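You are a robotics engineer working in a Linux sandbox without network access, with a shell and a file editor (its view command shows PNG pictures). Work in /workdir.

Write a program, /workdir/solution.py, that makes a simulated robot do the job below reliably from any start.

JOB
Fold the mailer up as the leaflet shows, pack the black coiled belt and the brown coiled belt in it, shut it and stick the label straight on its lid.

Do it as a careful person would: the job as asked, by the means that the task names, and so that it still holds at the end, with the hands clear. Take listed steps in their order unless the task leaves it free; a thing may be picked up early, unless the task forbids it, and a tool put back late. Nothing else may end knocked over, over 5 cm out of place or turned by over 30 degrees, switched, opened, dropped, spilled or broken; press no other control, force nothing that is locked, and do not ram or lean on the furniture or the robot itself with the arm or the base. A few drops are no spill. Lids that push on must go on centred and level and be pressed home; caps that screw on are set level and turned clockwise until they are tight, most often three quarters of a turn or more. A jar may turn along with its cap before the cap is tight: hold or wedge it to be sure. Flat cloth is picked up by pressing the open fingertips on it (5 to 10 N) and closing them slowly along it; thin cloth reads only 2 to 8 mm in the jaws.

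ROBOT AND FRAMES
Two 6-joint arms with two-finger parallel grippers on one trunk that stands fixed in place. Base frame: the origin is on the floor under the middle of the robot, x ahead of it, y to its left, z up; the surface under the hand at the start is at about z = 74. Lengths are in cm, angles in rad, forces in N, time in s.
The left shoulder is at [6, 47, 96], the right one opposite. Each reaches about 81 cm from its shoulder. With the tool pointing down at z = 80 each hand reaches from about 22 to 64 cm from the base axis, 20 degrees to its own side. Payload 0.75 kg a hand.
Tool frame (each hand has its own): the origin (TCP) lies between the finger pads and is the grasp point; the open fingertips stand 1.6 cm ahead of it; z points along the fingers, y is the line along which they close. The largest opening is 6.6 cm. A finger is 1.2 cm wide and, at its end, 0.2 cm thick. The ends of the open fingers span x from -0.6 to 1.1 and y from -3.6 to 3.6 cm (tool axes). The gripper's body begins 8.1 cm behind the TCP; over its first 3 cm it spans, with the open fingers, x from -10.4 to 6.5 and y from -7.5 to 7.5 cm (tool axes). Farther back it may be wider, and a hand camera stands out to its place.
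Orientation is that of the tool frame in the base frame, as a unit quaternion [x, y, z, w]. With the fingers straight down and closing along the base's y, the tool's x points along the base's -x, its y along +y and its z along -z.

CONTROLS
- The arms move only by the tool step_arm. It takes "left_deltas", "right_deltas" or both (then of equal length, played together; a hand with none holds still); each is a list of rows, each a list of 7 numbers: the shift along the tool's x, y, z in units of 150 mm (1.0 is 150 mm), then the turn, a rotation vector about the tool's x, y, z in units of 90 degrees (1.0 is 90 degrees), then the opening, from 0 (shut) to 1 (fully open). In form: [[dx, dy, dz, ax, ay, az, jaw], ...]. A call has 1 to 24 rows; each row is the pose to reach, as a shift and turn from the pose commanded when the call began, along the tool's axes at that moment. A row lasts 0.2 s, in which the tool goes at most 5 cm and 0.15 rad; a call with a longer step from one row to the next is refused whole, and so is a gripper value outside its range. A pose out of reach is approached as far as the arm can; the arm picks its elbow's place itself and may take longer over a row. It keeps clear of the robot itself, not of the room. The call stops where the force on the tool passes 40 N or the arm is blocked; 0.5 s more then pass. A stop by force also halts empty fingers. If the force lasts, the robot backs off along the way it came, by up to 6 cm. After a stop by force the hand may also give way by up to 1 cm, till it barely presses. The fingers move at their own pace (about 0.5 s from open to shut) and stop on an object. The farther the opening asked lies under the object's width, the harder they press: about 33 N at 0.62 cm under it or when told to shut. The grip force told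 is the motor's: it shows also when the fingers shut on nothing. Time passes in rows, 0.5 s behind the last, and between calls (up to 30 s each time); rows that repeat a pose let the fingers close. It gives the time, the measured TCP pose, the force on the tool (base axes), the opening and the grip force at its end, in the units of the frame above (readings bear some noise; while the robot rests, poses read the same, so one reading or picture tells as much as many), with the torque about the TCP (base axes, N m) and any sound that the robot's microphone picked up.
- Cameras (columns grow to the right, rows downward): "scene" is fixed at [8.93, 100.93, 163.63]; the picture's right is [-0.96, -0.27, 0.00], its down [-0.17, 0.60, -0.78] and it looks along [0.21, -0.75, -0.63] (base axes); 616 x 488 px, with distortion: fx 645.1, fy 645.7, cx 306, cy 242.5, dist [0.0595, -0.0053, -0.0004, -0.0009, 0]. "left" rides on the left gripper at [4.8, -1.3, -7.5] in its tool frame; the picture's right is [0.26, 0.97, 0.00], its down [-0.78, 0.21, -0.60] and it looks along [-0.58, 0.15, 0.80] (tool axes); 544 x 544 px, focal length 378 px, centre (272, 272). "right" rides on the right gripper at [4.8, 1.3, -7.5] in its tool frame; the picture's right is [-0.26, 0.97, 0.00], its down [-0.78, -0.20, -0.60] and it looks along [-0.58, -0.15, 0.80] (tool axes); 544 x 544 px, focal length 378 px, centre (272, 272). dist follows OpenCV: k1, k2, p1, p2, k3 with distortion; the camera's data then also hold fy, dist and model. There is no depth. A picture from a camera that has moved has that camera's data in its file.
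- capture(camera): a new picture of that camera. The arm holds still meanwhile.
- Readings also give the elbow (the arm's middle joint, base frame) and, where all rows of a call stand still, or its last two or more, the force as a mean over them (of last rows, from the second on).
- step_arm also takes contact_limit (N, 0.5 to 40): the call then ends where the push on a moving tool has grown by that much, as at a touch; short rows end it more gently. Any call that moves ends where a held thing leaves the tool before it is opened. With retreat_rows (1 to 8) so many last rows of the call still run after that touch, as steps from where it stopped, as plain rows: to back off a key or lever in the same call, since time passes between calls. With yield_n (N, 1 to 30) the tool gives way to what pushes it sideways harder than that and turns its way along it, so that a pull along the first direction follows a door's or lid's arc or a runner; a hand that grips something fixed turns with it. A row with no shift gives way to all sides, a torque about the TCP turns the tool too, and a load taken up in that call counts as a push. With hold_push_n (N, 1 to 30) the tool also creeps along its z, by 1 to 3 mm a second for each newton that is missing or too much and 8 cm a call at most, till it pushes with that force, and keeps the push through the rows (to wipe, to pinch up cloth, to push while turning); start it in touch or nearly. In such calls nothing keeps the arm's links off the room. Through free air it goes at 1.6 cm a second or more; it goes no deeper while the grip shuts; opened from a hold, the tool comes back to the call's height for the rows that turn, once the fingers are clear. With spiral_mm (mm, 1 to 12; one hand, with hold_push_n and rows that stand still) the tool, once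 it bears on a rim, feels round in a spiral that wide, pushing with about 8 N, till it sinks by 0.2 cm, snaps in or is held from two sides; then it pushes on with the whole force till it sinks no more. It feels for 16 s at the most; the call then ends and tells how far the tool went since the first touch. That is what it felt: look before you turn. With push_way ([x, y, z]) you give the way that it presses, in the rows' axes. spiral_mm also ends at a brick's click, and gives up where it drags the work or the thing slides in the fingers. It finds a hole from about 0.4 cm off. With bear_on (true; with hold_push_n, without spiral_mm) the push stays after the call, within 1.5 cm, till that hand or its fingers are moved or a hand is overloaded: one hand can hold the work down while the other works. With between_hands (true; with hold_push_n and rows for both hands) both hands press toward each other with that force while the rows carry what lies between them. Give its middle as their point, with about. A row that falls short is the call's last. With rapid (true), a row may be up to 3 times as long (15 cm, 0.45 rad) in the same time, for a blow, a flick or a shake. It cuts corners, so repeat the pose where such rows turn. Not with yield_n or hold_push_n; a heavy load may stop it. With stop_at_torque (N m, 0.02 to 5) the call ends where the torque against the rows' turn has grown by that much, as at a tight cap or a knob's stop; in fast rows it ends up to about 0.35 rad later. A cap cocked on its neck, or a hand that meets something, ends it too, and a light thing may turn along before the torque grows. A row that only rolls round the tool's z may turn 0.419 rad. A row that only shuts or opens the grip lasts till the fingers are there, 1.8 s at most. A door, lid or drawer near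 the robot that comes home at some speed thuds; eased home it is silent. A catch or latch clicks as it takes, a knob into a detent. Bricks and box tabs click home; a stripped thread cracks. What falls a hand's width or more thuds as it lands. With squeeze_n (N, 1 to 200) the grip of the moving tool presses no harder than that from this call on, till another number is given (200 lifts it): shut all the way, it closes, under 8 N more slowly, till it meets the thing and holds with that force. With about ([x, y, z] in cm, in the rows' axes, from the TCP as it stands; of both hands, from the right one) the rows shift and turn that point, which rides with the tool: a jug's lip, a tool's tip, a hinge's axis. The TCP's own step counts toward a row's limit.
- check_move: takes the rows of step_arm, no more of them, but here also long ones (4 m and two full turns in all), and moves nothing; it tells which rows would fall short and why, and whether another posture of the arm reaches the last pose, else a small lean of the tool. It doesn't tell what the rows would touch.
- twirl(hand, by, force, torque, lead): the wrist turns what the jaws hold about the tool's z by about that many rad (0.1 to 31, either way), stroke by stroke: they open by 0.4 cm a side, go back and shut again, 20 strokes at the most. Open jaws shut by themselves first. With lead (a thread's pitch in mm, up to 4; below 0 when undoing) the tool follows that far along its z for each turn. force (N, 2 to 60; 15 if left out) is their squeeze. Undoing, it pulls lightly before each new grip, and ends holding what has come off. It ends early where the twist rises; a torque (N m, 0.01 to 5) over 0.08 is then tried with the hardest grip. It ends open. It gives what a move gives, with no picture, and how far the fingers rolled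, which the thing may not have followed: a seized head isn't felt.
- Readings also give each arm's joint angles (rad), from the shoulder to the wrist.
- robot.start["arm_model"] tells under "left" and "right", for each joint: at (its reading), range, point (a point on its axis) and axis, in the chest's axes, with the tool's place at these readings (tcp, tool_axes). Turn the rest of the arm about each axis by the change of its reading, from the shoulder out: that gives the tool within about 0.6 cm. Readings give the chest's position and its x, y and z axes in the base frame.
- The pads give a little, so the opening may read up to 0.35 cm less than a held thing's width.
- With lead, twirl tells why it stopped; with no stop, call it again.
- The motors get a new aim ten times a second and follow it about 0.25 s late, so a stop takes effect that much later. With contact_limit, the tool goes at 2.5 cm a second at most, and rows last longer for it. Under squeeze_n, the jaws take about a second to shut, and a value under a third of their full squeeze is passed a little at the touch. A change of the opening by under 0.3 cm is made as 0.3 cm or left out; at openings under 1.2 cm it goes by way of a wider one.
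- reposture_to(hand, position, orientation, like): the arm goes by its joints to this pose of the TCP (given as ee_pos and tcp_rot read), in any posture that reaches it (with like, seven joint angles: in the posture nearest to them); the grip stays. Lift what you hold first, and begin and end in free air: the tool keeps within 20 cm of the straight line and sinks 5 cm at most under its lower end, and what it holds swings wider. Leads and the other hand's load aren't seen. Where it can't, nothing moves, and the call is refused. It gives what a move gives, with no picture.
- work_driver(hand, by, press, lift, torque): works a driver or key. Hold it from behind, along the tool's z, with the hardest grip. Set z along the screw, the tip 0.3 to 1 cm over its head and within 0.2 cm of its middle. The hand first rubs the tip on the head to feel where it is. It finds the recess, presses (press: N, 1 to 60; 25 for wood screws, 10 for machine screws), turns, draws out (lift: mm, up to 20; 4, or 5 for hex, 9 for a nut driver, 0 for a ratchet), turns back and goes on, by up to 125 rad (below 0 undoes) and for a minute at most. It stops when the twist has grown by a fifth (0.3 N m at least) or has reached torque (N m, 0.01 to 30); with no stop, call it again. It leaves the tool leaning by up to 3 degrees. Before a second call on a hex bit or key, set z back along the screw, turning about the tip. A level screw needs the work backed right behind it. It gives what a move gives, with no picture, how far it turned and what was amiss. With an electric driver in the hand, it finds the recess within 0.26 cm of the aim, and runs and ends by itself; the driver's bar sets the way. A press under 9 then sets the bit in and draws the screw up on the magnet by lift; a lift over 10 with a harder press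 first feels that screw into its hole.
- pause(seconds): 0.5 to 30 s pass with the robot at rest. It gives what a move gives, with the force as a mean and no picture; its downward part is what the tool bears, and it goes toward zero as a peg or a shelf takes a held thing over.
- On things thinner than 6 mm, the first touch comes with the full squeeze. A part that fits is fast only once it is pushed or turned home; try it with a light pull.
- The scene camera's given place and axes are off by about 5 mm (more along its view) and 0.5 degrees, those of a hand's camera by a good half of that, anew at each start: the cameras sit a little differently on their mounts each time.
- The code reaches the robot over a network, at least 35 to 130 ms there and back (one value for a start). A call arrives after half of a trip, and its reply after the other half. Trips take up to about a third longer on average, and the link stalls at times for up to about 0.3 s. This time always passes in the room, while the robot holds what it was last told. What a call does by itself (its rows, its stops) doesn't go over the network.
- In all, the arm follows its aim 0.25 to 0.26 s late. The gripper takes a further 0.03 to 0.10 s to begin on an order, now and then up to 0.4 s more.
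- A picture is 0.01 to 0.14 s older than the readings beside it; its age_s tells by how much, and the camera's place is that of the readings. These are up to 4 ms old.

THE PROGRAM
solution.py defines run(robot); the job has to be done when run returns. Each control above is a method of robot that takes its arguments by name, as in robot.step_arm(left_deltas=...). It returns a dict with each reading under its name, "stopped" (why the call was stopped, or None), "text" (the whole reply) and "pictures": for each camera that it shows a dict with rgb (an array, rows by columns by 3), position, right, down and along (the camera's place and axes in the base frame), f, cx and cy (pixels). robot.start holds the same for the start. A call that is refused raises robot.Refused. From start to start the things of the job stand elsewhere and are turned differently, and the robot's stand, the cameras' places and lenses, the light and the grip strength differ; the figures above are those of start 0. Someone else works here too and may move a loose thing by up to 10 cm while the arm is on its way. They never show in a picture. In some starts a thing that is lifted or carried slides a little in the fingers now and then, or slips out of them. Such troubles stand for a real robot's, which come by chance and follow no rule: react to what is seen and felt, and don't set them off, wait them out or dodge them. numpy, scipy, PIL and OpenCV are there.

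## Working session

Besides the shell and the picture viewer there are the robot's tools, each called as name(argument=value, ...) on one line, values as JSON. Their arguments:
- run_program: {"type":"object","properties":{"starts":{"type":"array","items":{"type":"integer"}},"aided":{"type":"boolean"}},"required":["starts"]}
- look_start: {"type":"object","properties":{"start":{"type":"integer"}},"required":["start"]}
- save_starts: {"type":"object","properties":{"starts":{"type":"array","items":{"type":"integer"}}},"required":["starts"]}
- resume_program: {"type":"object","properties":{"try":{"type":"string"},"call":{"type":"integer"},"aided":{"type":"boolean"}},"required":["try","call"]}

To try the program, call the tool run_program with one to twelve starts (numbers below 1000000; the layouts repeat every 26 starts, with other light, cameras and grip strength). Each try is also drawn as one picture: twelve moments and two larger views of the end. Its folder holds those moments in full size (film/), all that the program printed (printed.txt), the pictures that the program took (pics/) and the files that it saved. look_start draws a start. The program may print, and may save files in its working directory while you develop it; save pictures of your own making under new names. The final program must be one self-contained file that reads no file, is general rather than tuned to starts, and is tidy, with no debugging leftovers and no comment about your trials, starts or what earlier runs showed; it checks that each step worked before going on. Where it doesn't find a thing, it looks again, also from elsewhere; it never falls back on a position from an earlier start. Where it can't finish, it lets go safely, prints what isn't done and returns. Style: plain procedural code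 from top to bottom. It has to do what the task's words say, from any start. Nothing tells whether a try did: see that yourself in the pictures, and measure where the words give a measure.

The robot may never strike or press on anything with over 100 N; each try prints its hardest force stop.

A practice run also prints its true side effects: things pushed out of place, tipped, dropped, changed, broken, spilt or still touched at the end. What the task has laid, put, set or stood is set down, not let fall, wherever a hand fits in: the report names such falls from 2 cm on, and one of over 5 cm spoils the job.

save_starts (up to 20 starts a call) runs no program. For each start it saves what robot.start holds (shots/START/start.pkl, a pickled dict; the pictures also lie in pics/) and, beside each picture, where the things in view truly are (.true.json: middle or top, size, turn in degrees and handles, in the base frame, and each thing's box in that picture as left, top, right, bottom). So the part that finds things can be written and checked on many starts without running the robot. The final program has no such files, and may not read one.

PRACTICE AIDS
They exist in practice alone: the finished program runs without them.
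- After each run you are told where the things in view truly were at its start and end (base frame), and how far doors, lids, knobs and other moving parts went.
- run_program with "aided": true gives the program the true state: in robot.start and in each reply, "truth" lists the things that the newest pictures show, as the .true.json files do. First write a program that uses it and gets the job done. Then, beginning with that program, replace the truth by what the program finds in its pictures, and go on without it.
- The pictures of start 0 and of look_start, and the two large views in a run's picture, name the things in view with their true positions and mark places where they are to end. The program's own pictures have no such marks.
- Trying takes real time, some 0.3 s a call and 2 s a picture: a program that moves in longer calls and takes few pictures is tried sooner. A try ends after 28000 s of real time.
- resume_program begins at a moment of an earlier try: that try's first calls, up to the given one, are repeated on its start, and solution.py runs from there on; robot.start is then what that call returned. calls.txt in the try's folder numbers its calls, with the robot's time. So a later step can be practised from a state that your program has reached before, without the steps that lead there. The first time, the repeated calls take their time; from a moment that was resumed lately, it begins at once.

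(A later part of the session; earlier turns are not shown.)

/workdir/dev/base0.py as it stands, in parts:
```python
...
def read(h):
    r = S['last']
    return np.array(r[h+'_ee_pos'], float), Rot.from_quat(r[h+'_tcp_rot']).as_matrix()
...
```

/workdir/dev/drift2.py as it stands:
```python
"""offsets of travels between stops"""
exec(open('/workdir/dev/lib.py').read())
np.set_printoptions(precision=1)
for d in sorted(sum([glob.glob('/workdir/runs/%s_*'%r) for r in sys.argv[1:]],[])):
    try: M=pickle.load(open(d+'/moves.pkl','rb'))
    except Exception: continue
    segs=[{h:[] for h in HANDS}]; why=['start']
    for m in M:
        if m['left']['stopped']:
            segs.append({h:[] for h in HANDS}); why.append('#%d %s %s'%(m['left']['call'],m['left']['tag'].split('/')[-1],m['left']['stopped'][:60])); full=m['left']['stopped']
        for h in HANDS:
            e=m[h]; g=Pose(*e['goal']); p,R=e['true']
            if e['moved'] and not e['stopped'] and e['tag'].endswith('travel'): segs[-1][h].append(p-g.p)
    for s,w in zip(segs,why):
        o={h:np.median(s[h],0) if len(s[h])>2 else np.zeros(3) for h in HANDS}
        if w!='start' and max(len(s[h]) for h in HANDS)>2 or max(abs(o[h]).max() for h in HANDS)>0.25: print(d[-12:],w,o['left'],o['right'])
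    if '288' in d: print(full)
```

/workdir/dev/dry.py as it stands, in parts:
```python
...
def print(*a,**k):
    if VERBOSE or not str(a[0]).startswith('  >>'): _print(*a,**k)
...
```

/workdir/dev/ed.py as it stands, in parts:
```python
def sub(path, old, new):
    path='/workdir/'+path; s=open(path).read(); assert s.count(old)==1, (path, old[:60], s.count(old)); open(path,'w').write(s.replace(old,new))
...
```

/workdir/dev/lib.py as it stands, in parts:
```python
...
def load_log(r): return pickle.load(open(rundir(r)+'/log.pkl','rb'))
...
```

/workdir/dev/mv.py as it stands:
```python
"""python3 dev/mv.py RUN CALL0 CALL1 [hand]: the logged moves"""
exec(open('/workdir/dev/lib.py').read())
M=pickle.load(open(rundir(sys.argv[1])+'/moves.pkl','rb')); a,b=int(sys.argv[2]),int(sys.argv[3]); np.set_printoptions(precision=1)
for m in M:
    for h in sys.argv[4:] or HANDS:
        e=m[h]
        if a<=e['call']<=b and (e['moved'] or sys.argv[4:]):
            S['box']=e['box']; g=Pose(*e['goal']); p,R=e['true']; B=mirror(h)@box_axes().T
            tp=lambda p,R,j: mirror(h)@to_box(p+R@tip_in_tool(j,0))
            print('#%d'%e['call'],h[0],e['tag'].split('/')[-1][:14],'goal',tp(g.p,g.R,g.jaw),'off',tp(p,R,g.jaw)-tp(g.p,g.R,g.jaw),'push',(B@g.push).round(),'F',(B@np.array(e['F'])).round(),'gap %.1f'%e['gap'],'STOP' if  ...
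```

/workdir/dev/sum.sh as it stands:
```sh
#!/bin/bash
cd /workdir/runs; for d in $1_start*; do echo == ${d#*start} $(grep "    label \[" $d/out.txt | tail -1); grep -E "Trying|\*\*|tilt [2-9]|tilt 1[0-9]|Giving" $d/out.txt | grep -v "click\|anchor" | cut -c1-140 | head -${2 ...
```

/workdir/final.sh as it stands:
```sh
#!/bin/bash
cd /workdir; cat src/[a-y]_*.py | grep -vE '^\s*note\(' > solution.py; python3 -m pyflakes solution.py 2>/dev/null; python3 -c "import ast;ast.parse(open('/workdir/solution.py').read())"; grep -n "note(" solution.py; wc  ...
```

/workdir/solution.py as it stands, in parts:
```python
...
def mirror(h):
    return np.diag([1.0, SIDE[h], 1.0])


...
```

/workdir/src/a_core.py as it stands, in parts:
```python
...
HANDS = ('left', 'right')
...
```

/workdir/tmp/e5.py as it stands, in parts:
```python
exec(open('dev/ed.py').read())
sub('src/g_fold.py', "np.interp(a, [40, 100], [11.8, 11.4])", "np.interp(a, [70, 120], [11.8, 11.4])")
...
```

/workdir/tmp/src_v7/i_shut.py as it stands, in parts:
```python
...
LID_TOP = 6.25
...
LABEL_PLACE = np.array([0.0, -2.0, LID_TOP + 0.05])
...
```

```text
truly, at the start (base frame, cm): mailer middle [33.8, 1.6, 74.1], turned -84.0 degrees; coiled belt middle [61.7, 25.5, 74.9], turned -159.0 degrees; mailer inside top [34.2, 1.7, 74.3], turned -84.0 degrees; coiled belt middle [31.9, 36.9, 74.9], turned 130.0 degrees; label middle [37.5, -29.2, 81.5], turned -101.0 degrees; mailer right front ear middle [26.9, -9.9, 74.1], turned to -0.0 degrees (shut 90.0, open 0.0); mailer left inner wall middle [32.0, 19.8, 74.1], turned to -0.0 degrees (shut 90.0, open 0.0); mailer left wall top middle [32.3, 16.6, 74.1], turned to -0.0 degrees (shut 90.0, open 0.0); mailer right outer wall middle [35.0, -10.1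, 74.1], turned to -0.0 degrees (shut 90.0, open 0.0); mailer front wall middle [25.8, 0.8, 74.1], turned to 0.0 degrees (shut 90.0, open 0.0); mailer left outer wall middle [32.6, 13.4, 74.1], turned to -0.0 degrees (shut 90.0, open 0.0); mailer right wall top middle [35.3, -13.4, 74.1], turned to -0.0 degrees (shut 90.0, open 0.0); mailer left back ear middle [40.7, 13.1, 74.1], turned to 0.0 degrees (shut 90.0, open 0.0); mailer right inner wall middle [35.6, -16.6, 74.1], turned to -0.0 degrees (shut 90.0, open 0.0); coiled belt middle [48.4, 30.8, 74.9], turned -130.0 degrees; mailer right back ear middle [42.8, -8.3, 74.1], turned to 0.0 degrees (shut 90.0, open 0.0)
truly, at the end (base frame, cm): label middle [41.0, 5.5, 80.0], turned -76.0 degrees; label feeder middle [41.7, -30.0, 77.7], turned -101.0 degrees; mailer left wall top middle [39.0, 16.0, 80.1], turned to 78.7 degrees (shut 90.0, open 0.0); mailer left outer wall middle [38.9, 16.3, 77.1], turned to 89.6 degrees (shut 90.0, open 0.0); mailer left inner wall middle [39.1, 15.6, 77.3], turned to 100.5 degrees (shut 90.0, open 0.0); mailer left lid wing middle [39.4, 15.0, 77.7], turned to 94.7 degrees (shut 90.0, open 0.0); coiled belt middle [48.4, 30.8, 74.9], turned -130.0 degrees; mailer lid middle [41.0, 7.7, 79.8], turned to 91.5 degrees (shut 90.0, open 0.0); mailer front wall middle [35.9, 6.5, 77.1], turned to 89.2 degrees (shut 90.0, open 0.0); mailer tuck flap middle [36.2, 6.6, 77.0], turned to 88.1 degrees (shut 90.0, open 0.0); mailer back wall middle [45.9, 8.9, 77.1], turned to 91.2 degrees (shut 90.0, open 0.0); floor fan vanes middle [42.6, 77.2, 99.0], turned to 0.0 degrees (shut 0.0, open 180.0); mailer right wall top middle [42.9, -0.6, 80.0], turned to 94.8 degrees (shut 90.0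, open 0.0)
truly, parts that move: mailer right front ear turns from 90 (shut) to 0 (open) degrees: -0 at the start, -23.2 to 134.4 on the way, 89.4 at the end; mailer left inner wall turns from 90 (shut) to 0 (open) degrees: -0 at the start, -0 to 110.1 on the way, 100.5 at the end; mailer left wall top turns from 90 (shut) to 0 (open) degrees: -0 at the start, -0.7 to 87.2 on the way, 78.7 at the end; mailer right outer wall turns from 90 (shut) to 0 (open) degrees: -0 at the start, -11.3 to 90.5 on the way, 89.6 at the end; mailer front wall turns from 90 (shut) to 0 (open) degrees: 0 at the start, 0 to 144.7 on the way, 89.2 at the end; mailer left outer wall turns from 90 (shut) to 0 (open) degrees: -0 at the start, -0.8 to 92.8 on the way, 89.6 at the end; mailer right wall top turns from 90 (shut) to 0 (open) degrees: -0 at the start, -0.4 to 99.1 on the way, 94.8 at the end; mailer left back ear turns from 90 (shut) to 0 (open) degrees: 0 at the start, -67.6 to 143.7 on the way, 89.5 at the end

start 336: the program ran to its end; ended at 1450 s after 536 calls; force stops 0; side effects: none; picture: runs/098_start336/film.png
truly, at the start (base frame, cm): mailer middle [31.6, 7.8, 74.1], turned -72.0 degrees; coiled belt middle [34.2, 46.2, 74.9], turned -89.0 degrees; mailer inside top [32.0, 7.9, 74.3], turned -72.0 degrees; coiled belt middle [29.7, 36.5, 74.9], turned 74.0 degrees; label middle [37.1, -28.9, 81.5], turned -89.0 degrees; mailer right outer wall middle [35.2, -3.5, 74.1], turned to -0.0 degrees (shut 90.0, open 0.0); mailer right wall top middle [36.1, -6.6, 74.1], turned to -0.0 degrees (shut 90.0, open 0.0); mailer right inner wall middle [37.1, -9.7, 74.1], turned to -0.0 degrees (shut 90.0, open 0.0); mailer right back ear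 middle [42.4, -0.1, 74.1], turned to 0.0 degrees (shut 90.0, open 0.0); mailer right front ear middle [27.2, -4.9, 74.1], turned to -0.0 degrees (shut 90.0, open 0.0); mailer back wall middle [39.3, 10.2, 74.1], turned to -0.0 degrees (shut 90.0, open 0.0); mailer front wall middle [23.9, 5.3, 74.1], turned to 0.0 degrees (shut 90.0, open 0.0); mailer right lid wing middle [49.9, 3.2, 74.1], turned to 0.0 degrees (shut 90.0, open 0.0); mailer lid middle [46.9, 12.6, 74.1], turned to -0.0 degrees (shut 90.0, open 0.0); coiled belt middle [43.4, 40.8, 74.9], turned -130.0 degrees; mailer left outer wall middle [28.0, 19.0, 74.1], turned to -0.0 degrees (shut 90.0, open 0.0)
truly, at the end (base frame, cm): label middle [41.1, 5.1, 80.0], turned -77.0 degrees; label feeder middle [41.4, -28.8, 77.7], turned -89.0 degrees; mailer left wall top middle [39.1, 16.1, 80.0], turned to 93.3 degrees (shut 90.0, open 0.0); coiled belt middle [43.4, 40.8, 74.9], turned -130.0 degrees; mailer left outer wall middle [39.1, 16.5, 77.1], turned to 89.5 degrees (shut 90.0, open 0.0); mailer left inner wall middle [39.2, 15.8, 77.1], turned to 86.0 degrees (shut 90.0, open 0.0); mailer left lid wing middle [39.5, 15.0, 77.7], turned to 99.2 degrees (shut 90.0, open 0.0); mailer lid middle [41.2, 7.9, 79.8], turned to 91.5 degrees (shut 90.0, open 0.0); mailer front wall middle [36.1, 6.7, 77.1], turned to 89.2 degrees (shut 90.0, open 0.0); mailer tuck flap middle [36.4, 6.7, 77.0], turned to 88.1 degrees (shut 90.0, open 0.0); mailer back wall middle [46.1, 9.0, 77.1], turned to 91.2 degrees (shut 90.0, open 0.0); mailer right wall top middle [43.1, -0.4, 80.0], turned to 94.8 degrees (shut 90.0, open 0.0)
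truly, parts that move: mailer right outer wall turns from 90 (shut) to 0 (open) degrees: -0 at the start, -6.8 to 90.5 on the way, 89.6 at the end; mailer right wall top turns from 90 (shut) to 0 (open) degrees: -0 at the start, -0.9 to 99.7 on the way, 94.8 at the end; mailer right inner wall turns from 90 (shut) to 0 (open) degrees: -0 at the start, -0.3 to 109.6 on the way, 84.5 at the end; mailer right back ear turns from 90 (shut) to 0 (open) degrees: 0 at the start, -16 to 151.4 on the way, 89.5 at the end; mailer right front ear turns from 90 (shut) to 0 (open) degrees: -0 at the start, -21.8 to 135.5 on the way, 89.4 at the end; mailer back wall turns from 90 (shut) to 0 (open) degrees: -0 at the start, -0 to 102 on the way, 91.2 at the end; mailer front wall turns from 90 (shut) to 0 (open) degrees: 0 at the start, 0 to 144.2 on the way, 89.2 at the end; mailer right lid wing turns from 90 (shut) to 0 (open) degrees: 0 at the start, 0 to 167.2 on the way, 99.4 at the end
```

```bash
cd /workdir && dev/sum.sh 098 2>&1 | cut -c1-200; python3 dev/drift2.py 098 | cut -c1-200; grep -c anchor runs/098_*/out.txt | tr '\n' ' '; grep -h "ERR\|AGREE" runs/098_*/out.txt | cut -c1-150 | head -30
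```

```text
== 288 label [-0.61 -2.93 6. ] 1 3 [79.8, 80.2]
== 314 label [-0.37 -2.53 6. ] 1 3 [79.8, 80.2]
  ** stick_label/peel_label t=1399 stopped in row 7 (right hand) : the held thing left the tool; the commanded pose is now the measured o
== 315 label [-0.57 -2.75 6. ] 0 3 [79.8, 80.2]
Trying to lock the left wall: lift side wall did not work
== 317 label [-0.3 -2.53 6. ] 1 3 [79.8, 80.2]
Trying to pack the black belt: missed the black belt
Trying to pack the black belt: the black belt has moved
== 321 label [-0.27 -2.37 6. ] 2 3 [79.8, 80.2]
Trying to stand the front wall up: pry front wall did not work
== 327 label [-0.58 -2.83 6. ] -1 3 [79.8, 80.2]
Trying to pack the black belt: missed the black belt
Trying to pack the black belt: the black belt has moved
== 328 label [-0.38 -2.77 6. ] 0 3 [79.8, 80.2]
== 329 label [-0.53 -2.55 6. ] 1 3 [79.8, 80.2]
== 330 label [-0.4 -2.73 6. ] 0 3 [79.8, 80.2]
  ** pick_up_back_wall/scoop t=300 stopped in row 12 (right hand) : the force on the tool passed its limit at 40 N (the readings are from 
== 331 label [-0.28 -2.41 6. ] 0 3 [79.8, 80.2]
== 332 label [-0.48 -2.14 6. ] 1 3 [79.8, 80.2]
fold_mailer/build_side t=906 #332 moved [-1.1  1.1  1.9] |   AGREE 0.19 ERR:li=90/99 tilt 3
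fold_mailer/build_side t=932 #340 |   AGREE 0.20 ERR:li=90/99 tilt 4
fold_mailer/build_side t=971 #355 |   AGREE 0.19 ERR:li=90/99 tilt 4
fold_mailer/fold_lid_flaps t=1015 #367 | lid=-0  AGREE 0.21 ERR:lt=90/80 ERR:li=90/101 tilt 3
fold_mailer/fold_lid_flaps t=1052 #378 | rw=100  AGREE 0.22 ERR:lt=90/79 ERR:li=90/101 tilt 3
== 336 label [-0.57 -2.6 6. ] 0 3 [79.7, 80.2]
runs/098_start288/out.txt:2 runs/098_start314/out.txt:4 runs/098_start315/out.txt:2 runs/098_start317/out.txt:2 runs/098_start321/out.txt:2 runs/098_start327/out.txt:2 runs/098_start328/out.txt:2 runs/098_start329/out.txt:2 runs/098_start330/out.txt:4 runs/098_start331/out.txt:2 runs/098_start332/out.txt:2 runs/098_start336/out.txt:2 fold_lid_flaps/take_over t=1139 #409 |   AGREE 0.22
pack_belts/make_room_to_finish t=1205 #427 |   AGREE 0.23
pack_belts/make_room_to_finish t=1225 #433 |   AGREE 0.24
lay_label/sight_held_label t=1474 #534 | tuck=60  AGREE 0.23 ERR:tuck=60/88 ERR:lw=91/100
fold_mailer/stand_front_wall t=363 #146 | lfe=-14 rfe=-3  ERR:rfe=-3/-14
fold_mailer/fold_lid_flaps t=1016 #368 |   AGREE 0.24
lay_label/sight_held_label t=1413 #515 | front=93 lw=88  ERR:lw=88/100
label_lid/stick_label t=1478 #546 |   ERR:lw=90/100
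fold_lid_flaps/take_over t=1224 #448 |   AGREE 0.24
pack_belts/make_room_to_finish t=1290 #466 |   AGREE 0.25
lay_label/sight_held_label t=1549 #572 | tuck=62 lw=88  ERR:tuck=62/88
fold_mailer/build_side t=672 #255 |   ERR:li=90/99
build_side/take_over t=704 #265 |   ERR:lt=90/80 ERR:li=90/100
fold_mailer/build_side t=758 #282 |   ERR:li=90/100
fold_mailer/build_side t=857 #321 | rfe=90  ERR:rt=90/80 ERR:ri=90/99
fold_mailer/fold_lid_flaps t=900 #333 |   AGREE 0.25 ERR:ri=90/99
fold_mailer/fold_lid_flaps t=938 #344 | rw=100  ERR:ri=90/99
fold_lid_flaps/take_over t=962 #352 |   ERR:rt=90/80 ERR:ri=90/100
fold_mailer/fold_lid_flaps t=1004 #364 |   ERR:ri=90/99
pack_belts/make_room_to_finish t=1027 #370 |   ERR:ri=90/99
lay_label/sight_held_label t=1441 #529 | tuck=65 lw=88  ERR:tuck=65/88 ERR:lw=88/98
fold_mailer/fold_lid_flaps t=1072 #396 | lid=-1  AGREE 0.25
fold_mailer/fold_lid_flaps t=1110 #407 |   AGREE 0.25
fold_lid_flaps/take_over t=1134 #415 |   ERR:ri=90/100
pack_belts/make_room_to_finish t=1199 #433 moved [-0.6  0.2  0.1] |   AGREE 0.25
pack_belts/make_room_to_finish t=1218 #439 |   AGREE 0.25
lay_label/sight_held_label t=1480 #542 | tuck=61 lw=88  ERR:tuck=61/88
fold_mailer/stand_back_wall t=450 #181 | rfe=-12  BOXERR [-0.1  0.4  0.2]
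fold_mailer/build_side t=574 #222 moved [0.4 0.4 1.9] | back=79  BOXERR [-0.2  0.4 -0.2]
build_side/take_over t=814 #310 |   ERR:li=90/99Traceback (most recent call last):
  File "/workdir/dev/drift2.py", line 17, in <module>
    if '288' in d: print(full)
                         ^^^^
NameError: name 'full' is not defined
```

View /workdir/runs/098_start332/film.png

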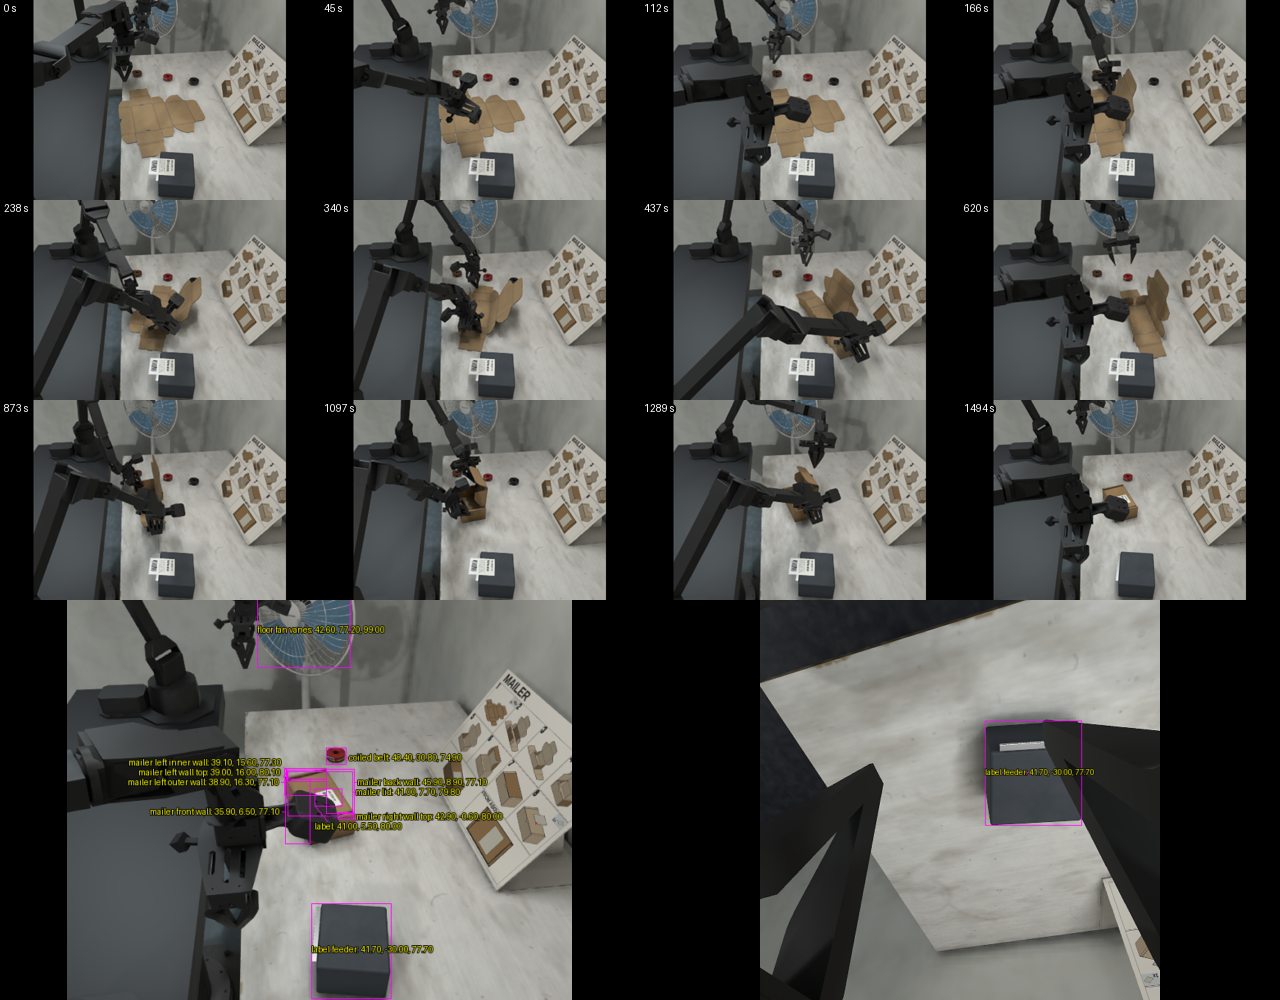

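```bash
cd /workdir && sed -i "s/    if '288' in d: print(full)//" dev/drift2.py && python3 dev/drift2.py 098 | cut -c1-200; grep -n -B1 -A1 "latch_side\|click" runs/098_start332/out.txt | cut -c1-150 | head -40; cat > dev/tops.py <<'E'
exec(open('/workdir/dev/lib.py').read())
for d in sorted(sum([glob.glob('/workdir/runs/%s_*'%r) for r in sys.argv[1:]],[])):
    L=load_log(d); out={h:[] for h in HANDS}
    for e in L:
        for t in e['truth'] or []:
            for h in HANDS:
                if t['name']=='mailer %s wall top'%h and t['now']>65:
                    v=round(t['now'])
                    if not out[h] or abs(out[h][-1][1]-v)>1: out[h].append((e['call'],v))
    print(d[-8:],*[h[0]+' '+' '.join('%d:%d'%x for x in out[h]) for h in HANDS],sep=' | ')
E
python3 dev/tops.py 096 098
```

```text
098_start314 #506 peel_label stopped in row 7 (right hand): the held thing left the tool; [-0.1  0.  -0.2] [-0.1 -0.1 -0.1]
098_start330 #124 scoop stopped in row 12 (right hand): the force on the tool passed [-0.   0.1 -0.1] [-0.1 -0.1 -0.2]
28-    build_side/roll_side_wall closed [-1.13  5.19  4.78]
29:    roll_side_wall/latch_side_wall squeezed 0.83 [-1.28  8.38  2.35]
30:  ** roll_side_wall/latch_side_wall t=709 heard : click
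31:    roll_side_wall/latch_side_wall drawn 0.92 [-1.27  8.42  1.57]
32-fold_mailer/build_side t=725 #272 | front=89 back=88  ERR:li=90/100
--
41-    build_side/roll_side_wall closed [-1.18  5.29  4.72]
42:    roll_side_wall/latch_side_wall squeezed 0.83 [-1.02  8.67  2.46]
43:  ** roll_side_wall/latch_side_wall t=957 heard : click
44:    roll_side_wall/latch_side_wall drawn 0.92 [-1.02  8.68  1.73]
45-fold_mailer/build_side t=971 #355 |   AGREE 0.19 ERR:li=90/99 tilt 4
start286 | l 303:84 328:87 352:91 370:94 | r 402:82 422:84 478:95
start287 | l 281:84 309:86 330:88 348:91 371:93 | r 351:81 457:95
start288 | l  | r 
start290 | l 272:80 297:82 321:85 336:87 348:89 | r 368:80 446:95
start292 | l 307:84 325:91 349:95 | r 367:82 408:89 415:92 475:95
start293 | l 304:82 329:84 353:86 368:88 380:90 | r 368:82 412:84 479:95
start294 | l 303:86 312:89 329:92 353:95 425:93 | r 401:85 403:87 412:95
start296 | l 322:83 347:85 369:88 384:90 407:92 | r 387:82 430:84 492:95
start297 | l 272:81 295:83 319:86 346:88 | r 366:80 380:82 442:95 524:93
start298 | l 291:83 316:85 340:87 355:89 378:91 | r 387:82 405:84 465:95
start299 | l 273:85 281:88 298:92 322:95 | r 341:82 381:87 442:95
start300 | l 346:82 394:84 412:86 | r 412:84 464:86 524:95
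start288 | l 298:82 325:84 356:87 382:89 | r 372:82 425:84 484:95
start314 | l 272:83 298:86 330:90 345:92 357:94 | r 385:83 403:85 462:95
start315 | l 333:85 367:87 391:89 406:91 440:93 | r 409:83 522:95
start317 | l 262:80 303:83 321:85 | r 321:80 368:82 479:95
start321 | l 317:83 342:86 366:91 381:94 | r 413:81 431:83 491:95
start327 | l 307:81 334:84 373:89 396:91 408:93 | r 399:82 446:84 553:95
start328 | l 295:83 321:87 345:94 | r 363:80 469:95
start329 | l 271:83 296:85 329:89 344:91 364:93 | r 347:81 462:95
start330 | l 313:83 355:87 370:89 393:91 | r 373:82 420:84 478:91
start331 | l 323:83 349:86 373:91 391:94 | r 394:83 442:85 511:95
start332 | l 279:80 | r 355:81 462:95
start336 | l 272:84 280:87 297:90 321:94 | r 347:81 387:83 452:95
```

```bash
cd /workdir && cat src/i_shut.py
```

```text
# ---------------------------------------------------------------- the lid

LID_TOP = 6.25


def crease_lid(h):
    """Push the lid most of the way down, so that it stays half shut."""
    def pushing(fold, force=3):
        push = np.interp(fold['lid'], [0, 30], [0, force]) * axes(h, 'lid', fold)[:, 2]
        return at(h, spot(h, 'lid', [19.2, 1, -0.5], fold), pitched(X, np.interp(fold['lid'], [0, 60], [12, 0]), 1, 18),
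                  push=push)
    start = {'lid': angle(h, 'lid') - 9}
    travel(h, raised(pushing(start, 0), 5))
    move(**{h: pushing(start, 0)})
    expect(h, start)
    bend(h, [{'lid': 35}, {'lid': 72 + 3 * S['effort']}], pushing, step=1)
    wait(4)
    bend(h, [{'lid': 24}], lambda fold: pushing(fold, 0))
    lift_off(h, 4)
    expect(h, {'lid': 36})


def tuck_in(h):
    """Set the fingers astride the lid's end, bend the tuck flap between them and steer it in behind the front wall."""
    def on_lid(fold, lean, jaw, push):
        return at(h, spot(h, 'lid', [18.0, 1, -0.05], fold), pitched(X, lean, 1, 18), jaw, 1, push)

    def astride(fold):
        way = spot(h, 'lid', [18.0, 1, -0.05], fold) - spot(h, 'tuck', [23.8, 1, -0.05], fold)
        return on_lid(fold, -np.degrees(np.arctan2(way[2], way[0])), np.linalg.norm(way) / GAP,
                      np.interp(fold['tuck'], [75, 115], [0, 3]) * X)

    def pressing(fold):
        late = np.interp(fold['lid'], [70, 80], [0, 1])
        return on_lid(fold, 30 * late - 30, 0.6 + 0.2 * late, -5 * Z)
    travel(h, drawn_back(astride(bent(h, {})), 4))
    move(step=0.8, **{h: astride(bent(h, {}))})
    bend(h, [{'lid': 49, 'tuck': angle(h, 'tuck') + 8}], astride, step=0.5)
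    bend(h, [{'lid': 51, 'tuck': 116 + 3 * S['effort']}], astride, step=0.5)
    bend(h, [{'lid': 70, 'tuck': 112}], astride, step=0.5)
    bend(h, [{'lid': 88, 'tuck': 90}], pressing, step=0.8)
    lift_off(h, 4)
    expect(h, {'left wing': 90, 'right wing': 90})


def press_lid(h):
    """Press the lid home.  The other hand leaves under the first press, since its tips can stick in the card."""
    for y in (-2.5, 2):
        hold(h, [-3.3, y, LID_TOP], leaning(10, 30, 0), 15 + 4 * S['effort'])
        if S[OTHER[h]]['holds']:
            let_go(OTHER[h], 0.0)
        expect(h, {'lid': 90})
        lift_off(h)


def hold_for_lid(h):
    hold(h, [0, 8.1, LID_TOP], leaning(-10, 41, 90), 20)


def shut_mailer(h):
    do(h, hold_for_lid, crease_lid, lambda: angle(h, 'lid') > 27)
    do(h, hold_for_lid, tuck_in, lambda: angle(h, 'lid') > 68 and angle(h, 'lid') + angle(h, 'tuck') > 172)
    press_lid(h)
    observe(h)


# ---------------------------------------------------------------- the label

LABEL_PLACE = np.array([0.0, -2.0, LID_TOP + 0.05])


def fit_label(views, middle, axes, ranges):
    """The shift and twist, within ranges, at which pictures show the label; None if they do not."""
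    rim, outward = along_outline(LABEL, 0.5, 1)
    offset, shows = fit_outline(views, rim * [1, 1, 0], outward, middle, axes, ranges)
    note('label', offset * [1, 1, 1, 57.3], shows)
    return offset if shows > 0.5 else None


def feeder_top():
    """The middle and the axes of the label on its feeder."""
    return np.array([*S['label'][:2], TABLE + FEEDER_HEIGHT]), rot(2, S['label'][2])


def sight_label(h):
    """Find the label on its feeder afresh from nearby, else anywhere."""
    middle, axes = feeder_top()
    offset = fit_label([watch(h, middle, np.array([-0.1, 0, 1]), 24)], middle, axes, (2.4, 2.4, 0, 0.2))
    if offset is None:
        found = find_label(overview(S['effort']))
        S['label'] = S['label'] if found is None else found
        raise Trouble('the label is not where it was')
    S['label'] = S['label'] + [*(axes @ offset[:3])[:2], offset[3]]


def peeling_way(pitch, side, shift=(0, 0, 0)):
    """Poses that run the lower finger under the label's free end, lift it, pinch it and peel the label up."""
    middle, axes = feeder_top()
    u = axes[:, 0]
    R, end = pitched(-u, pitch, 1, side), middle + axes @ shift - 4 * u
    touch, wide = end + 1.4 * (sin(pitch) * u - cos(pitch) * Z), (1.4 * cos(pitch) + 1.8) / sin(pitch) / GAP
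    under, held = touch - 0.4 * u - 0.8 * Z, end + (2.35 - 1.1 * sin(pitch)) * u + 0.8 * cos(pitch) * Z
    free = held + 7 * ((1 - sin(pitch)) * u + cos(pitch) * Z)
    way = [(under - 3 * R[:, 2], wide), (under, wide), (touch, wide), (touch + 0.9 * Z + 0.1 * u, wide), (held, 0.3),
           (held, 0.0), (free, 0.0), (free + 4 * Z, 0.0)]
    return [Pose(point - R @ tip_in_tool(jaw, 1), R, jaw) for point, jaw in way]


def peeling_lean():
    """How far the hand best leans back and to one side as it takes the label."""
    def cost(lean):
        way = peeling_way(*lean)
        dense = [between(a, b, t) for a, b in zip(way, way[1:]) for t in (0, 0.25, 0.5, 0.75, 1)]
        return (2 * strain('right', *stacked(dense)).max() + ((lean[0] - 52) / 25) ** 2 + ((lean[1] + 5) / 40) ** 2
                + 3 * lack(trunk_gap(np.vstack([hand_points(pose) for pose in way[:2]])).min(), 0.6))
    return min(((pitch, side) for pitch in range(28, 57, 4) for side in range(-35, 36, 5)), key=cost)


def peel_label(h):
    """Take the label so that it stands straight out of the fingers; the hand takes its last aim from close by."""
    sight_label(h)
    map_room()
    S['peeled'] = peeling_lean()
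    note('lean', S['peeled'])
    travel(h, peeling_way(*S['peeled'])[0])
    offset = fit_label([look(h)], *feeder_top(), (1.2, 1.2, 1.2, 0))
    *taking, free, clear = peeling_way(*S['peeled'], np.zeros(3) if offset is None else offset[:3])
    move(step=0.5, rest=2, **{h: taking})
    S[h].update(holds='label', took=taking[-1])
    move(step=0.5, **{h: free})
    move(step=1, **{h: clear})


def put_back_label(h):
    travel(h, peeling_way(*S['peeled'])[-2])
    move(step=0.5, **{h: S[h]['took']})
    let_go(h, 0.3)


def sight_held_label(h):
    """Look at the mailer and at the label that the other hand holds over it; returns the label's offset."""
    middle = LABEL_PLACE + [0.45, 0, 4.35]
    views = [watch(h, to_base(middle), box_axes() @ way, 24) for way in ([0.3, 0.75, 0.6], [0.35, 0.35, 0.87])]
    track(views)
    offset = fit_label(views, to_base(middle), box_axes() @ rot(1, np.radians(35)), (2, 2, 1.2, 0.5))
    if offset is None:
        S[OTHER[h]]['holds'] = None
        raise Trouble('the label is not in the fingers')
    return offset


def lay_label(h):
    """Set the label's far end on the lid and lower the rest; the other hand holds it while the fingers slip out."""
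    R, far = pitched(-X, 60, -1, -(S.get('peeled') or peeling_lean())[1]), mirror(h) @ LABEL_PLACE + 4.1 * X
    along = across = twist = 0

    def laying(a, up=0, jaw=0, back=0):
        slope = rot(1, np.radians(a))
        untwist = slope @ rot(2, -twist) @ slope.T
        point = far - 4 * slope[:, 0] - untwist @ slope @ [2.8 + along, across, 0]
        return at(h, point + up * Z - back * X, untwist @ R, jaw, -1)
    travel(h, laying(30, 2.5))
    if 'rehearsal' not in S:
        along, across, _, twist = sight_held_label(OTHER[h]) * [1, SIDE[h], 1, SIDE[h]]
    move(step=0.4, **{h: [laying(30, 2.5), laying(30, -0.1), laying(20), laying(12), laying(6)]})
    hold(OTHER[h], LABEL_PLACE + 2.5 * X, leaning(10, 38, 0), 10)
    move(rest=1, **{h: laying(6, 0, 0.25)})
    S[h]['holds'], S['laid'] = None, True
    move(step=0.4, **{h: [laying(6, 0, 0.25, 1.5), laying(6, 0.8, 0.25, 3.5), laying(6, 3, 0.25, 4.5)]})
    release(OTHER[h])
    park(h)


def press_label(h):
    for x in (3, 0, -3):
        point = mirror(h) @ LABEL_PLACE + x * X
        level = touch_down(h, point, leaning(0, 0), 0.55)
        move(rest=3, **{h: at(h, [*point[:2], level], leaning(0, 0), 0.55, push=-10 * Z)})
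        lift_off(h)


def stick_label():
    if not S['laid']:
        if S['right']['holds'] != 'label':
            observe('right')
            peel_label('right')
        lay_label('right')
    press_label('left')
    offset = fit_label(observe('left'), to_base(LABEL_PLACE - 0.15 * Z), box_axes(), (2, 2, 0, 0.3))
    if offset is None or abs(offset[3]) > 0.15:
        raise Trouble('the label does not lie straight on the lid')
    S['stuck'] = True
```

```bash
cd /workdir && grep -B4 -A5 "Trying" runs/098_start315/out.txt | cut -c1-150; echo; grep -B3 -A5 "Trying" runs/098_start321/out.txt | cut -c1-150; echo; grep -B3 -A4 "stopped" runs/098_start314/out.txt | cut -c1-150; for k in pick_up_back_wall pry_front_wall lift_side_wall; do echo $k; grep -h "$k/pry pry" runs/098_*/out.txt | awk '{printf "%s/%s/%s  ", $3,$4,$5}'; echo; done; grep -n "^LABEL" src/*.py
```

```text
build_side/right_long_walls t=628 #242 |  
build_side/right_long_walls t=660 #252 |  
    lift_side_wall/pry pry -0.2 50.0 0.16
fold_mailer/build_side t=713 #274 | lt=6 
Trying to lock the left wall: lift side wall did not work
fold_mailer/recover t=744 #285 |  
fold_mailer/recover t=759 #290 |  
fold_mailer/build_side t=806 #308 |  
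    build_side/roll_side_wall closed [-1.15  5.21  4.71]
    roll_side_wall/latch_side_wall squeezed 0.84 [-1.18  8.39  2.51]

fold_mailer/raise_back_wall t=294 #123 |  
    pry_front_wall/pry pry -0.24 44.0 -2.33
fold_mailer/stand_front_wall t=331 #140 | front=5 
Trying to stand the front wall up: pry front wall did not work
fold_mailer/recover t=362 #151 |  
fold_mailer/recover t=379 #156 |  
    pry_front_wall/pry pry -0.4 66.0 -0.47
fold_mailer/stand_front_wall t=430 #177 |  
fold_mailer/stand_front_wall t=470 #190 |  

    sight_label/fit_label label [-0.12 -0.09  0.   -0.29] 0.89
    stick_label/peel_label lean (32, -10)
    peel_label/fit_label label [0.39 0.17 0.21 0.  ] 0.98
  ** stick_label/peel_label t=1399 stopped in row 7 (right hand) : the held thing left the tool; the commanded pose is now the measured o
  ** anchor anchor/reposture_to
  ** anchor anchor/reposture_to
lay_label/sight_held_label t=1413 #515 | front=93 lw=88  ERR:lw=88/100
    label [ 0.24 -1.86 10.6 ] 0 36 [82.2, 86.9]
pick_up_back_wall
-0.3/45.0/0.0  -0.1/45.0/0.06  -0.32/45.0/0.06  -0.12/45.0/0.04  -0.18/45.0/0.01  0.1/45.0/0.06  0.03/45.0/0.02  0.17/45.0/0.02  -0.22/33.75/-1.27  -0.02/45.0/0.04  -0.2/45.0/0.01  -0.24/45.0/-0.02  
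pry_front_wall
-0.2/66.0/-0.53  -0.14/66.0/-0.48  -0.19/66.0/-0.97  -0.14/66.0/-0.39  -0.24/44.0/-2.33  -0.4/66.0/-0.47  -0.2/66.0/-0.42  -0.13/66.0/-0.94  -0.19/55.0/-1.43  -0.15/66.0/-0.45  -0.3/55.0/-1.6  -0.3/55.0/-1.48  -0.21/66.0/-0.46  
lift_side_wall
0.09/50.0/0.2  0.05/37.5/-2.31  -0.09/37.5/-1.1  0.13/37.5/-2.16  -0.2/50.0/0.16  0.08/50.0/-1.68  -0.05/50.0/-0.81  0.01/50.0/0.18  -0.12/50.0/-0.86  0.06/50.0/0.16  0.11/50.0/0.2  -0.0/50.0/0.12  -0.02/50.0/0.25  -0.04/50.0/0.23  0.05/37.5/-1.18  0.25/50.0/0.13  -0.09/50.0/0.23  -0.03/50.0/0.17  -0.04/50.0/0.25  0.12/50.0/0.15  -0.02/50.0/0.14  0.03/50.0/-1.01  -0.05/37.5/-1.15  -0.01/50.0/0.15  
src/c_setup.py:7:LABEL = np.array(both_sides([(-4, 3), (4, 3)]))
src/i_shut.py:69:LABEL_PLACE = np.array([0.0, -2.0, LID_TOP + 0.05])
```

```bash
cd /workdir && for k in pick_up_back_wall pry_front_wall lift_side_wall; do echo $k; grep -h "$k/pry pry" runs/09[16]_*/out.txt | awk '{printf "%s/%s  ", $4,$5}'; echo; done; for r in 091 096 098; do echo $r; for d in runs/${r}_*; do grep -A1 "pry_front_wall/pry pry" $d/out.txt | grep -o "front=[0-9]*" | tr '\n' ' '; done; echo; grep -h "Trying" runs/${r}_*/out.txt | cut -d: -f2 | sort | uniq -c | cut -c1-100; done; python3 dev/mv.py 098_start321 128 136 left | cut -c1-150;  python3 dev/mv.py 098_start315 258 270 left | cut -c1-150
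```

```text
pick_up_back_wall
45.0/0.09  45.0/0.1  45.0/0.09  45.0/-0.02  45.0/0.05  45.0/0.05  45.0/0.01  45.0/0.05  45.0/0.05  45.0/0.07  45.0/0.06  45.0/-0.0  45.0/0.04  45.0/0.05  45.0/0.09  45.0/0.08  45.0/0.02  45.0/0.01  45.0/0.02  45.0/0.02  45.0/0.1  45.0/0.08  45.0/-0.03  45.0/0.07  
pry_front_wall
66.0/-0.6  66.0/-0.54  66.0/0.04  66.0/-1.32  66.0/-1.03  66.0/0.06  66.0/-1.23  44.0/-1.12  66.0/-0.5  55.0/-1.5  55.0/-1.61  66.0/-0.48  66.0/-0.43  66.0/-0.35  66.0/-0.17  66.0/-0.47  66.0/-0.43  55.0/-2.28  55.0/-1.43  66.0/-0.26  66.0/-0.54  66.0/-0.5  55.0/-2.2  66.0/-1.31  44.0/-2.08  
lift_side_wall
50.0/0.26  50.0/0.15  50.0/0.18  50.0/-1.1  50.0/0.2  50.0/0.16  50.0/-0.87  50.0/0.2  37.5/-1.04  50.0/0.25  50.0/0.19  50.0/-0.57  37.5/-1.04  50.0/0.2  50.0/0.23  37.5/-0.86  50.0/0.21  50.0/-1.03  50.0/0.24  50.0/0.18  50.0/0.25  50.0/0.15  50.0/0.27  50.0/-1.17  50.0/-0.68  50.0/0.17  50.0/0.22  50.0/0.2  12.5/0.24  12.5/2.02  12.5/1.08  12.5/3.16  12.5/1.47  12.5/3.42  37.5/-0.66  50.0/0.22  37.5/-1.38  50.0/0.21  50.0/0.25  37.5/-1.22  50.0/0.24  50.0/0.23  50.0/0.27  37.5/-1.48  50.0/0.23  50.0/0.22  50.0/0.19  50.0/0.15  37.5/-1.21  50.0/0.18  50.0/0.26  50.0/-0.79  
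091
front=14 front=32 front=12 front=30 front=9 front=9 front=30 
      3  fold wing did not work
      1  missed the black belt
      1  missed the brown belt
      1  stopped in row 3 (left hand)
      1  the black belt has moved
      1  the flat mailer is not seen
      6  the mailer is not seen clearly
096
front=30 front=5 front=29 front=8 front=14 front=8 
      2  fold ears did not work
      6  lift side wall did not work
      1  pry front wall did not work
      1  the flat mailer is not seen
098
front=5 front=30 front=30 front=10 front=30 front=10 front=8 
      1  lift side wall did not work
      2  missed the black belt
      1  pry front wall did not work
      2  the black belt has moved
#128 l travel goal [-9.5 -2.6  3.4] off [-0.3 -0.  -0.1] push [0. 0. 0.] F [-5.  8.  2.] gap 4.8 
#129 l touch_down goal [-9.5 -2.6  1.6] off [-0.3  0.   0. ] push [0. 0. 0.] F [ 1. -2.  2.] gap 4.8 
#130 l touch_down goal [-9.5 -2.6  0.1] off [-0.3  0.1  0.2] push [0. 0. 0.] F [-2.  4.  8.] gap 4.8 
#131 l pry goal [-8.6 -2.6  0.3] off [ 0.1 -0.2  0. ] push [ 18.  -5. -10.] F [-10.  -1.   4.] gap 4.8 
#132 l pry goal [-8.3 -2.6  1.4] off [-0.2 -0.2 -0.5] push [18. -5. -0.] F [-16.   5.  -4.] gap 4.8 
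#133 l pry goal [-8.  -2.6  2.4] off [-0.4 -0.2 -0.9] push [18. -5. -4.] F [-15.   4.  -5.] gap 4.8 
#134 l pry goal [-7.5 -2.6  3.3] off [-0.8 -0.2 -1.5] push [17. -5. -7.] F [-18.   9.  -1.] gap 4.7 
#135 l pry goal [-6.8 -2.6  4.1] off [ 3.   2.  -0.6] push [14. -4. -9.] F [-6.  7. -1.] gap 4.5 
#136 l pry goal [-9.7 -2.6  5.1] off [-0.2  0.  -0.2] push [0. 0. 0.] F [  7. -10.  -2.] gap 4.5 
#258 l pry goal [-2.2 17.7  2.5] off [ 0.3  0.2 -0.2] push [  1. -15.  -4.] F [-3. 14. -1.] gap 4.8 
#259 l pry goal [-2.2 17.2  3.5] off [ 0.3  0.5 -0.3] push [  1. -14.  -7.] F [-2. 13.  1.] gap 4.8 
#260 l pry goal [-2.2 16.4  4.3] off [ 0.3  0.8 -0.4] push [  0. -10.  -8.] F [-1. 12.  2.] gap 4.7 
#261 l pry goal [-2.2 19.6  4.9] off [ 0.1  0.1 -0.1] push [0. 0. 0.] F [ 6. -5. -2.] gap 4.6 
#262 l travel goal [-2.2 19.1  5.3] off [ 0.   0.1 -0.1] push [0. 0. 0.] F [ 5. -2. -4.] gap 6.6 
#263 l touch_down goal [-2.2 19.1  3.5] off [ 0.1  0.2 -0.2] push [0. 0. 0.] F [-4.  1.  3.] gap 6.6 
#264 l touch_down goal [-2.2 19.1  2.2] off [0.3 0.1 0.1] push [0. 0. 0.] F [-6.  4.  8.] gap 6.6 
#265 l scoop goal [-2.2 15.1  4.9] off [ 0.2  0.4 -0.3] push [0. 0. 0.] F [ 0.  2. -4.] gap 6.6 
#266 l lift_side_wall goal [-2.2  4.6  9.3] off [ 0.3  0.8 -0.3] push [ 0. -1. -5.] F [-8. 14. 12.] gap 6.6 
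#267 l lift_side_wall goal [-2.2  4.3  7.7] off [2.  1.  1.2] push [ 0.  2. -4.] F [ 1.  5. 19.] gap 6.4 
#269 l lift_side_wall goal [-2.2 11.7  8.5] off [-0.2 -0.7  0.2] push [-0. -5.  0.] F [ 3. -2. -1.] gap 6.6 
#270 l let_go goal [-2.8 16.2 13.8] off [-0.1  0.2  0.2] push [0. 0. 0.] F [ 4. -4. -3.] gap 6.6 
```

```bash
cd /workdir && python3 - <<'E'
exec(open('dev/ed.py').read())
p='src/i_shut.py'
sub(p,'''LABEL_PLACE = np.array([0.0, -2.0, LID_TOP + 0.05])
''','''LABEL_PLACE = np.array([0.0, -2.2, LID_TOP + 0.05])
LABEL_AIM = LABEL_PLACE + [0.35, 0.6, 0]  # where the hand lays the label so that it ends at its place
''')
sub(p,'middle = LABEL_PLACE + [0.45, 0, 4.35]','middle = LABEL_AIM + [0.45, 0, 4.35]')
sub(p,'mirror(h) @ LABEL_PLACE + 4.1 * X','mirror(h) @ LABEL_AIM + 4.1 * X')
E
dev/alldry.sh 0 7 | cut -c1-160; ./final.sh; wc -l solution.py; awk 'length>120' solution.py | wc -l; grep -n -i "truth\|pickle\|open(\|note(\|debug\|start [0-9]\|trial\|imwrite\|aided" solution.py; python3 -m pyflakes solution.py 2>&1 | head; grep -n "#" solution.py | grep -v -- "-----" | cut -c1-170; grep -n "print(" solution.py | cut -c1-150; cp solution.py tmp/final_v1.py
```

```text
0  ** anchor anchor/reposture_to ** anchor anchor/reposture_to
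7  ** anchor anchor/reposture_to ** anchor anchor/reposture_to
2396 solution.py
2396 solution.py
0
python3.13: No module named pyflakes
23:# A hand's true place and axes, its opening, and the force that it is to exert (base frame).
1061:# A state is a row of numbers: the mailer's place, its creases' angles, and a small shift of each picture.
2136:LABEL_AIM = LABEL_PLACE + [0.35, 0.6, 0]  # where the hand lays the label so that it ends at its place
2270:        print(f'Trying to {what}: {trouble}')
2393:        print(f'Giving up: {trouble}.  Not done: {", ".join(what for what, _ in steps)}.')
```

```bash
cd /workdir && cat > dev/names.py <<'E'
import dis, builtins, types, re
src=open('/workdir/solution.py').read(); code=compile(src,'s','exec'); g={}; exec(code,g); used=set()
def walk(c):
    for i in dis.get_instructions(c):
        if i.opname in('LOAD_GLOBAL','LOAD_NAME'): used.add(i.argval)
    for k in c.co_consts:
        if isinstance(k,types.CodeType): walk(k)
walk(code)
print('undefined',[n for n in used if n not in g and not hasattr(builtins,n)]); print('unused',[n for n in g if n not in used and not n.startswith('__')])
E
python3 dev/names.py
```

```text
undefined []
unused ['run']
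```

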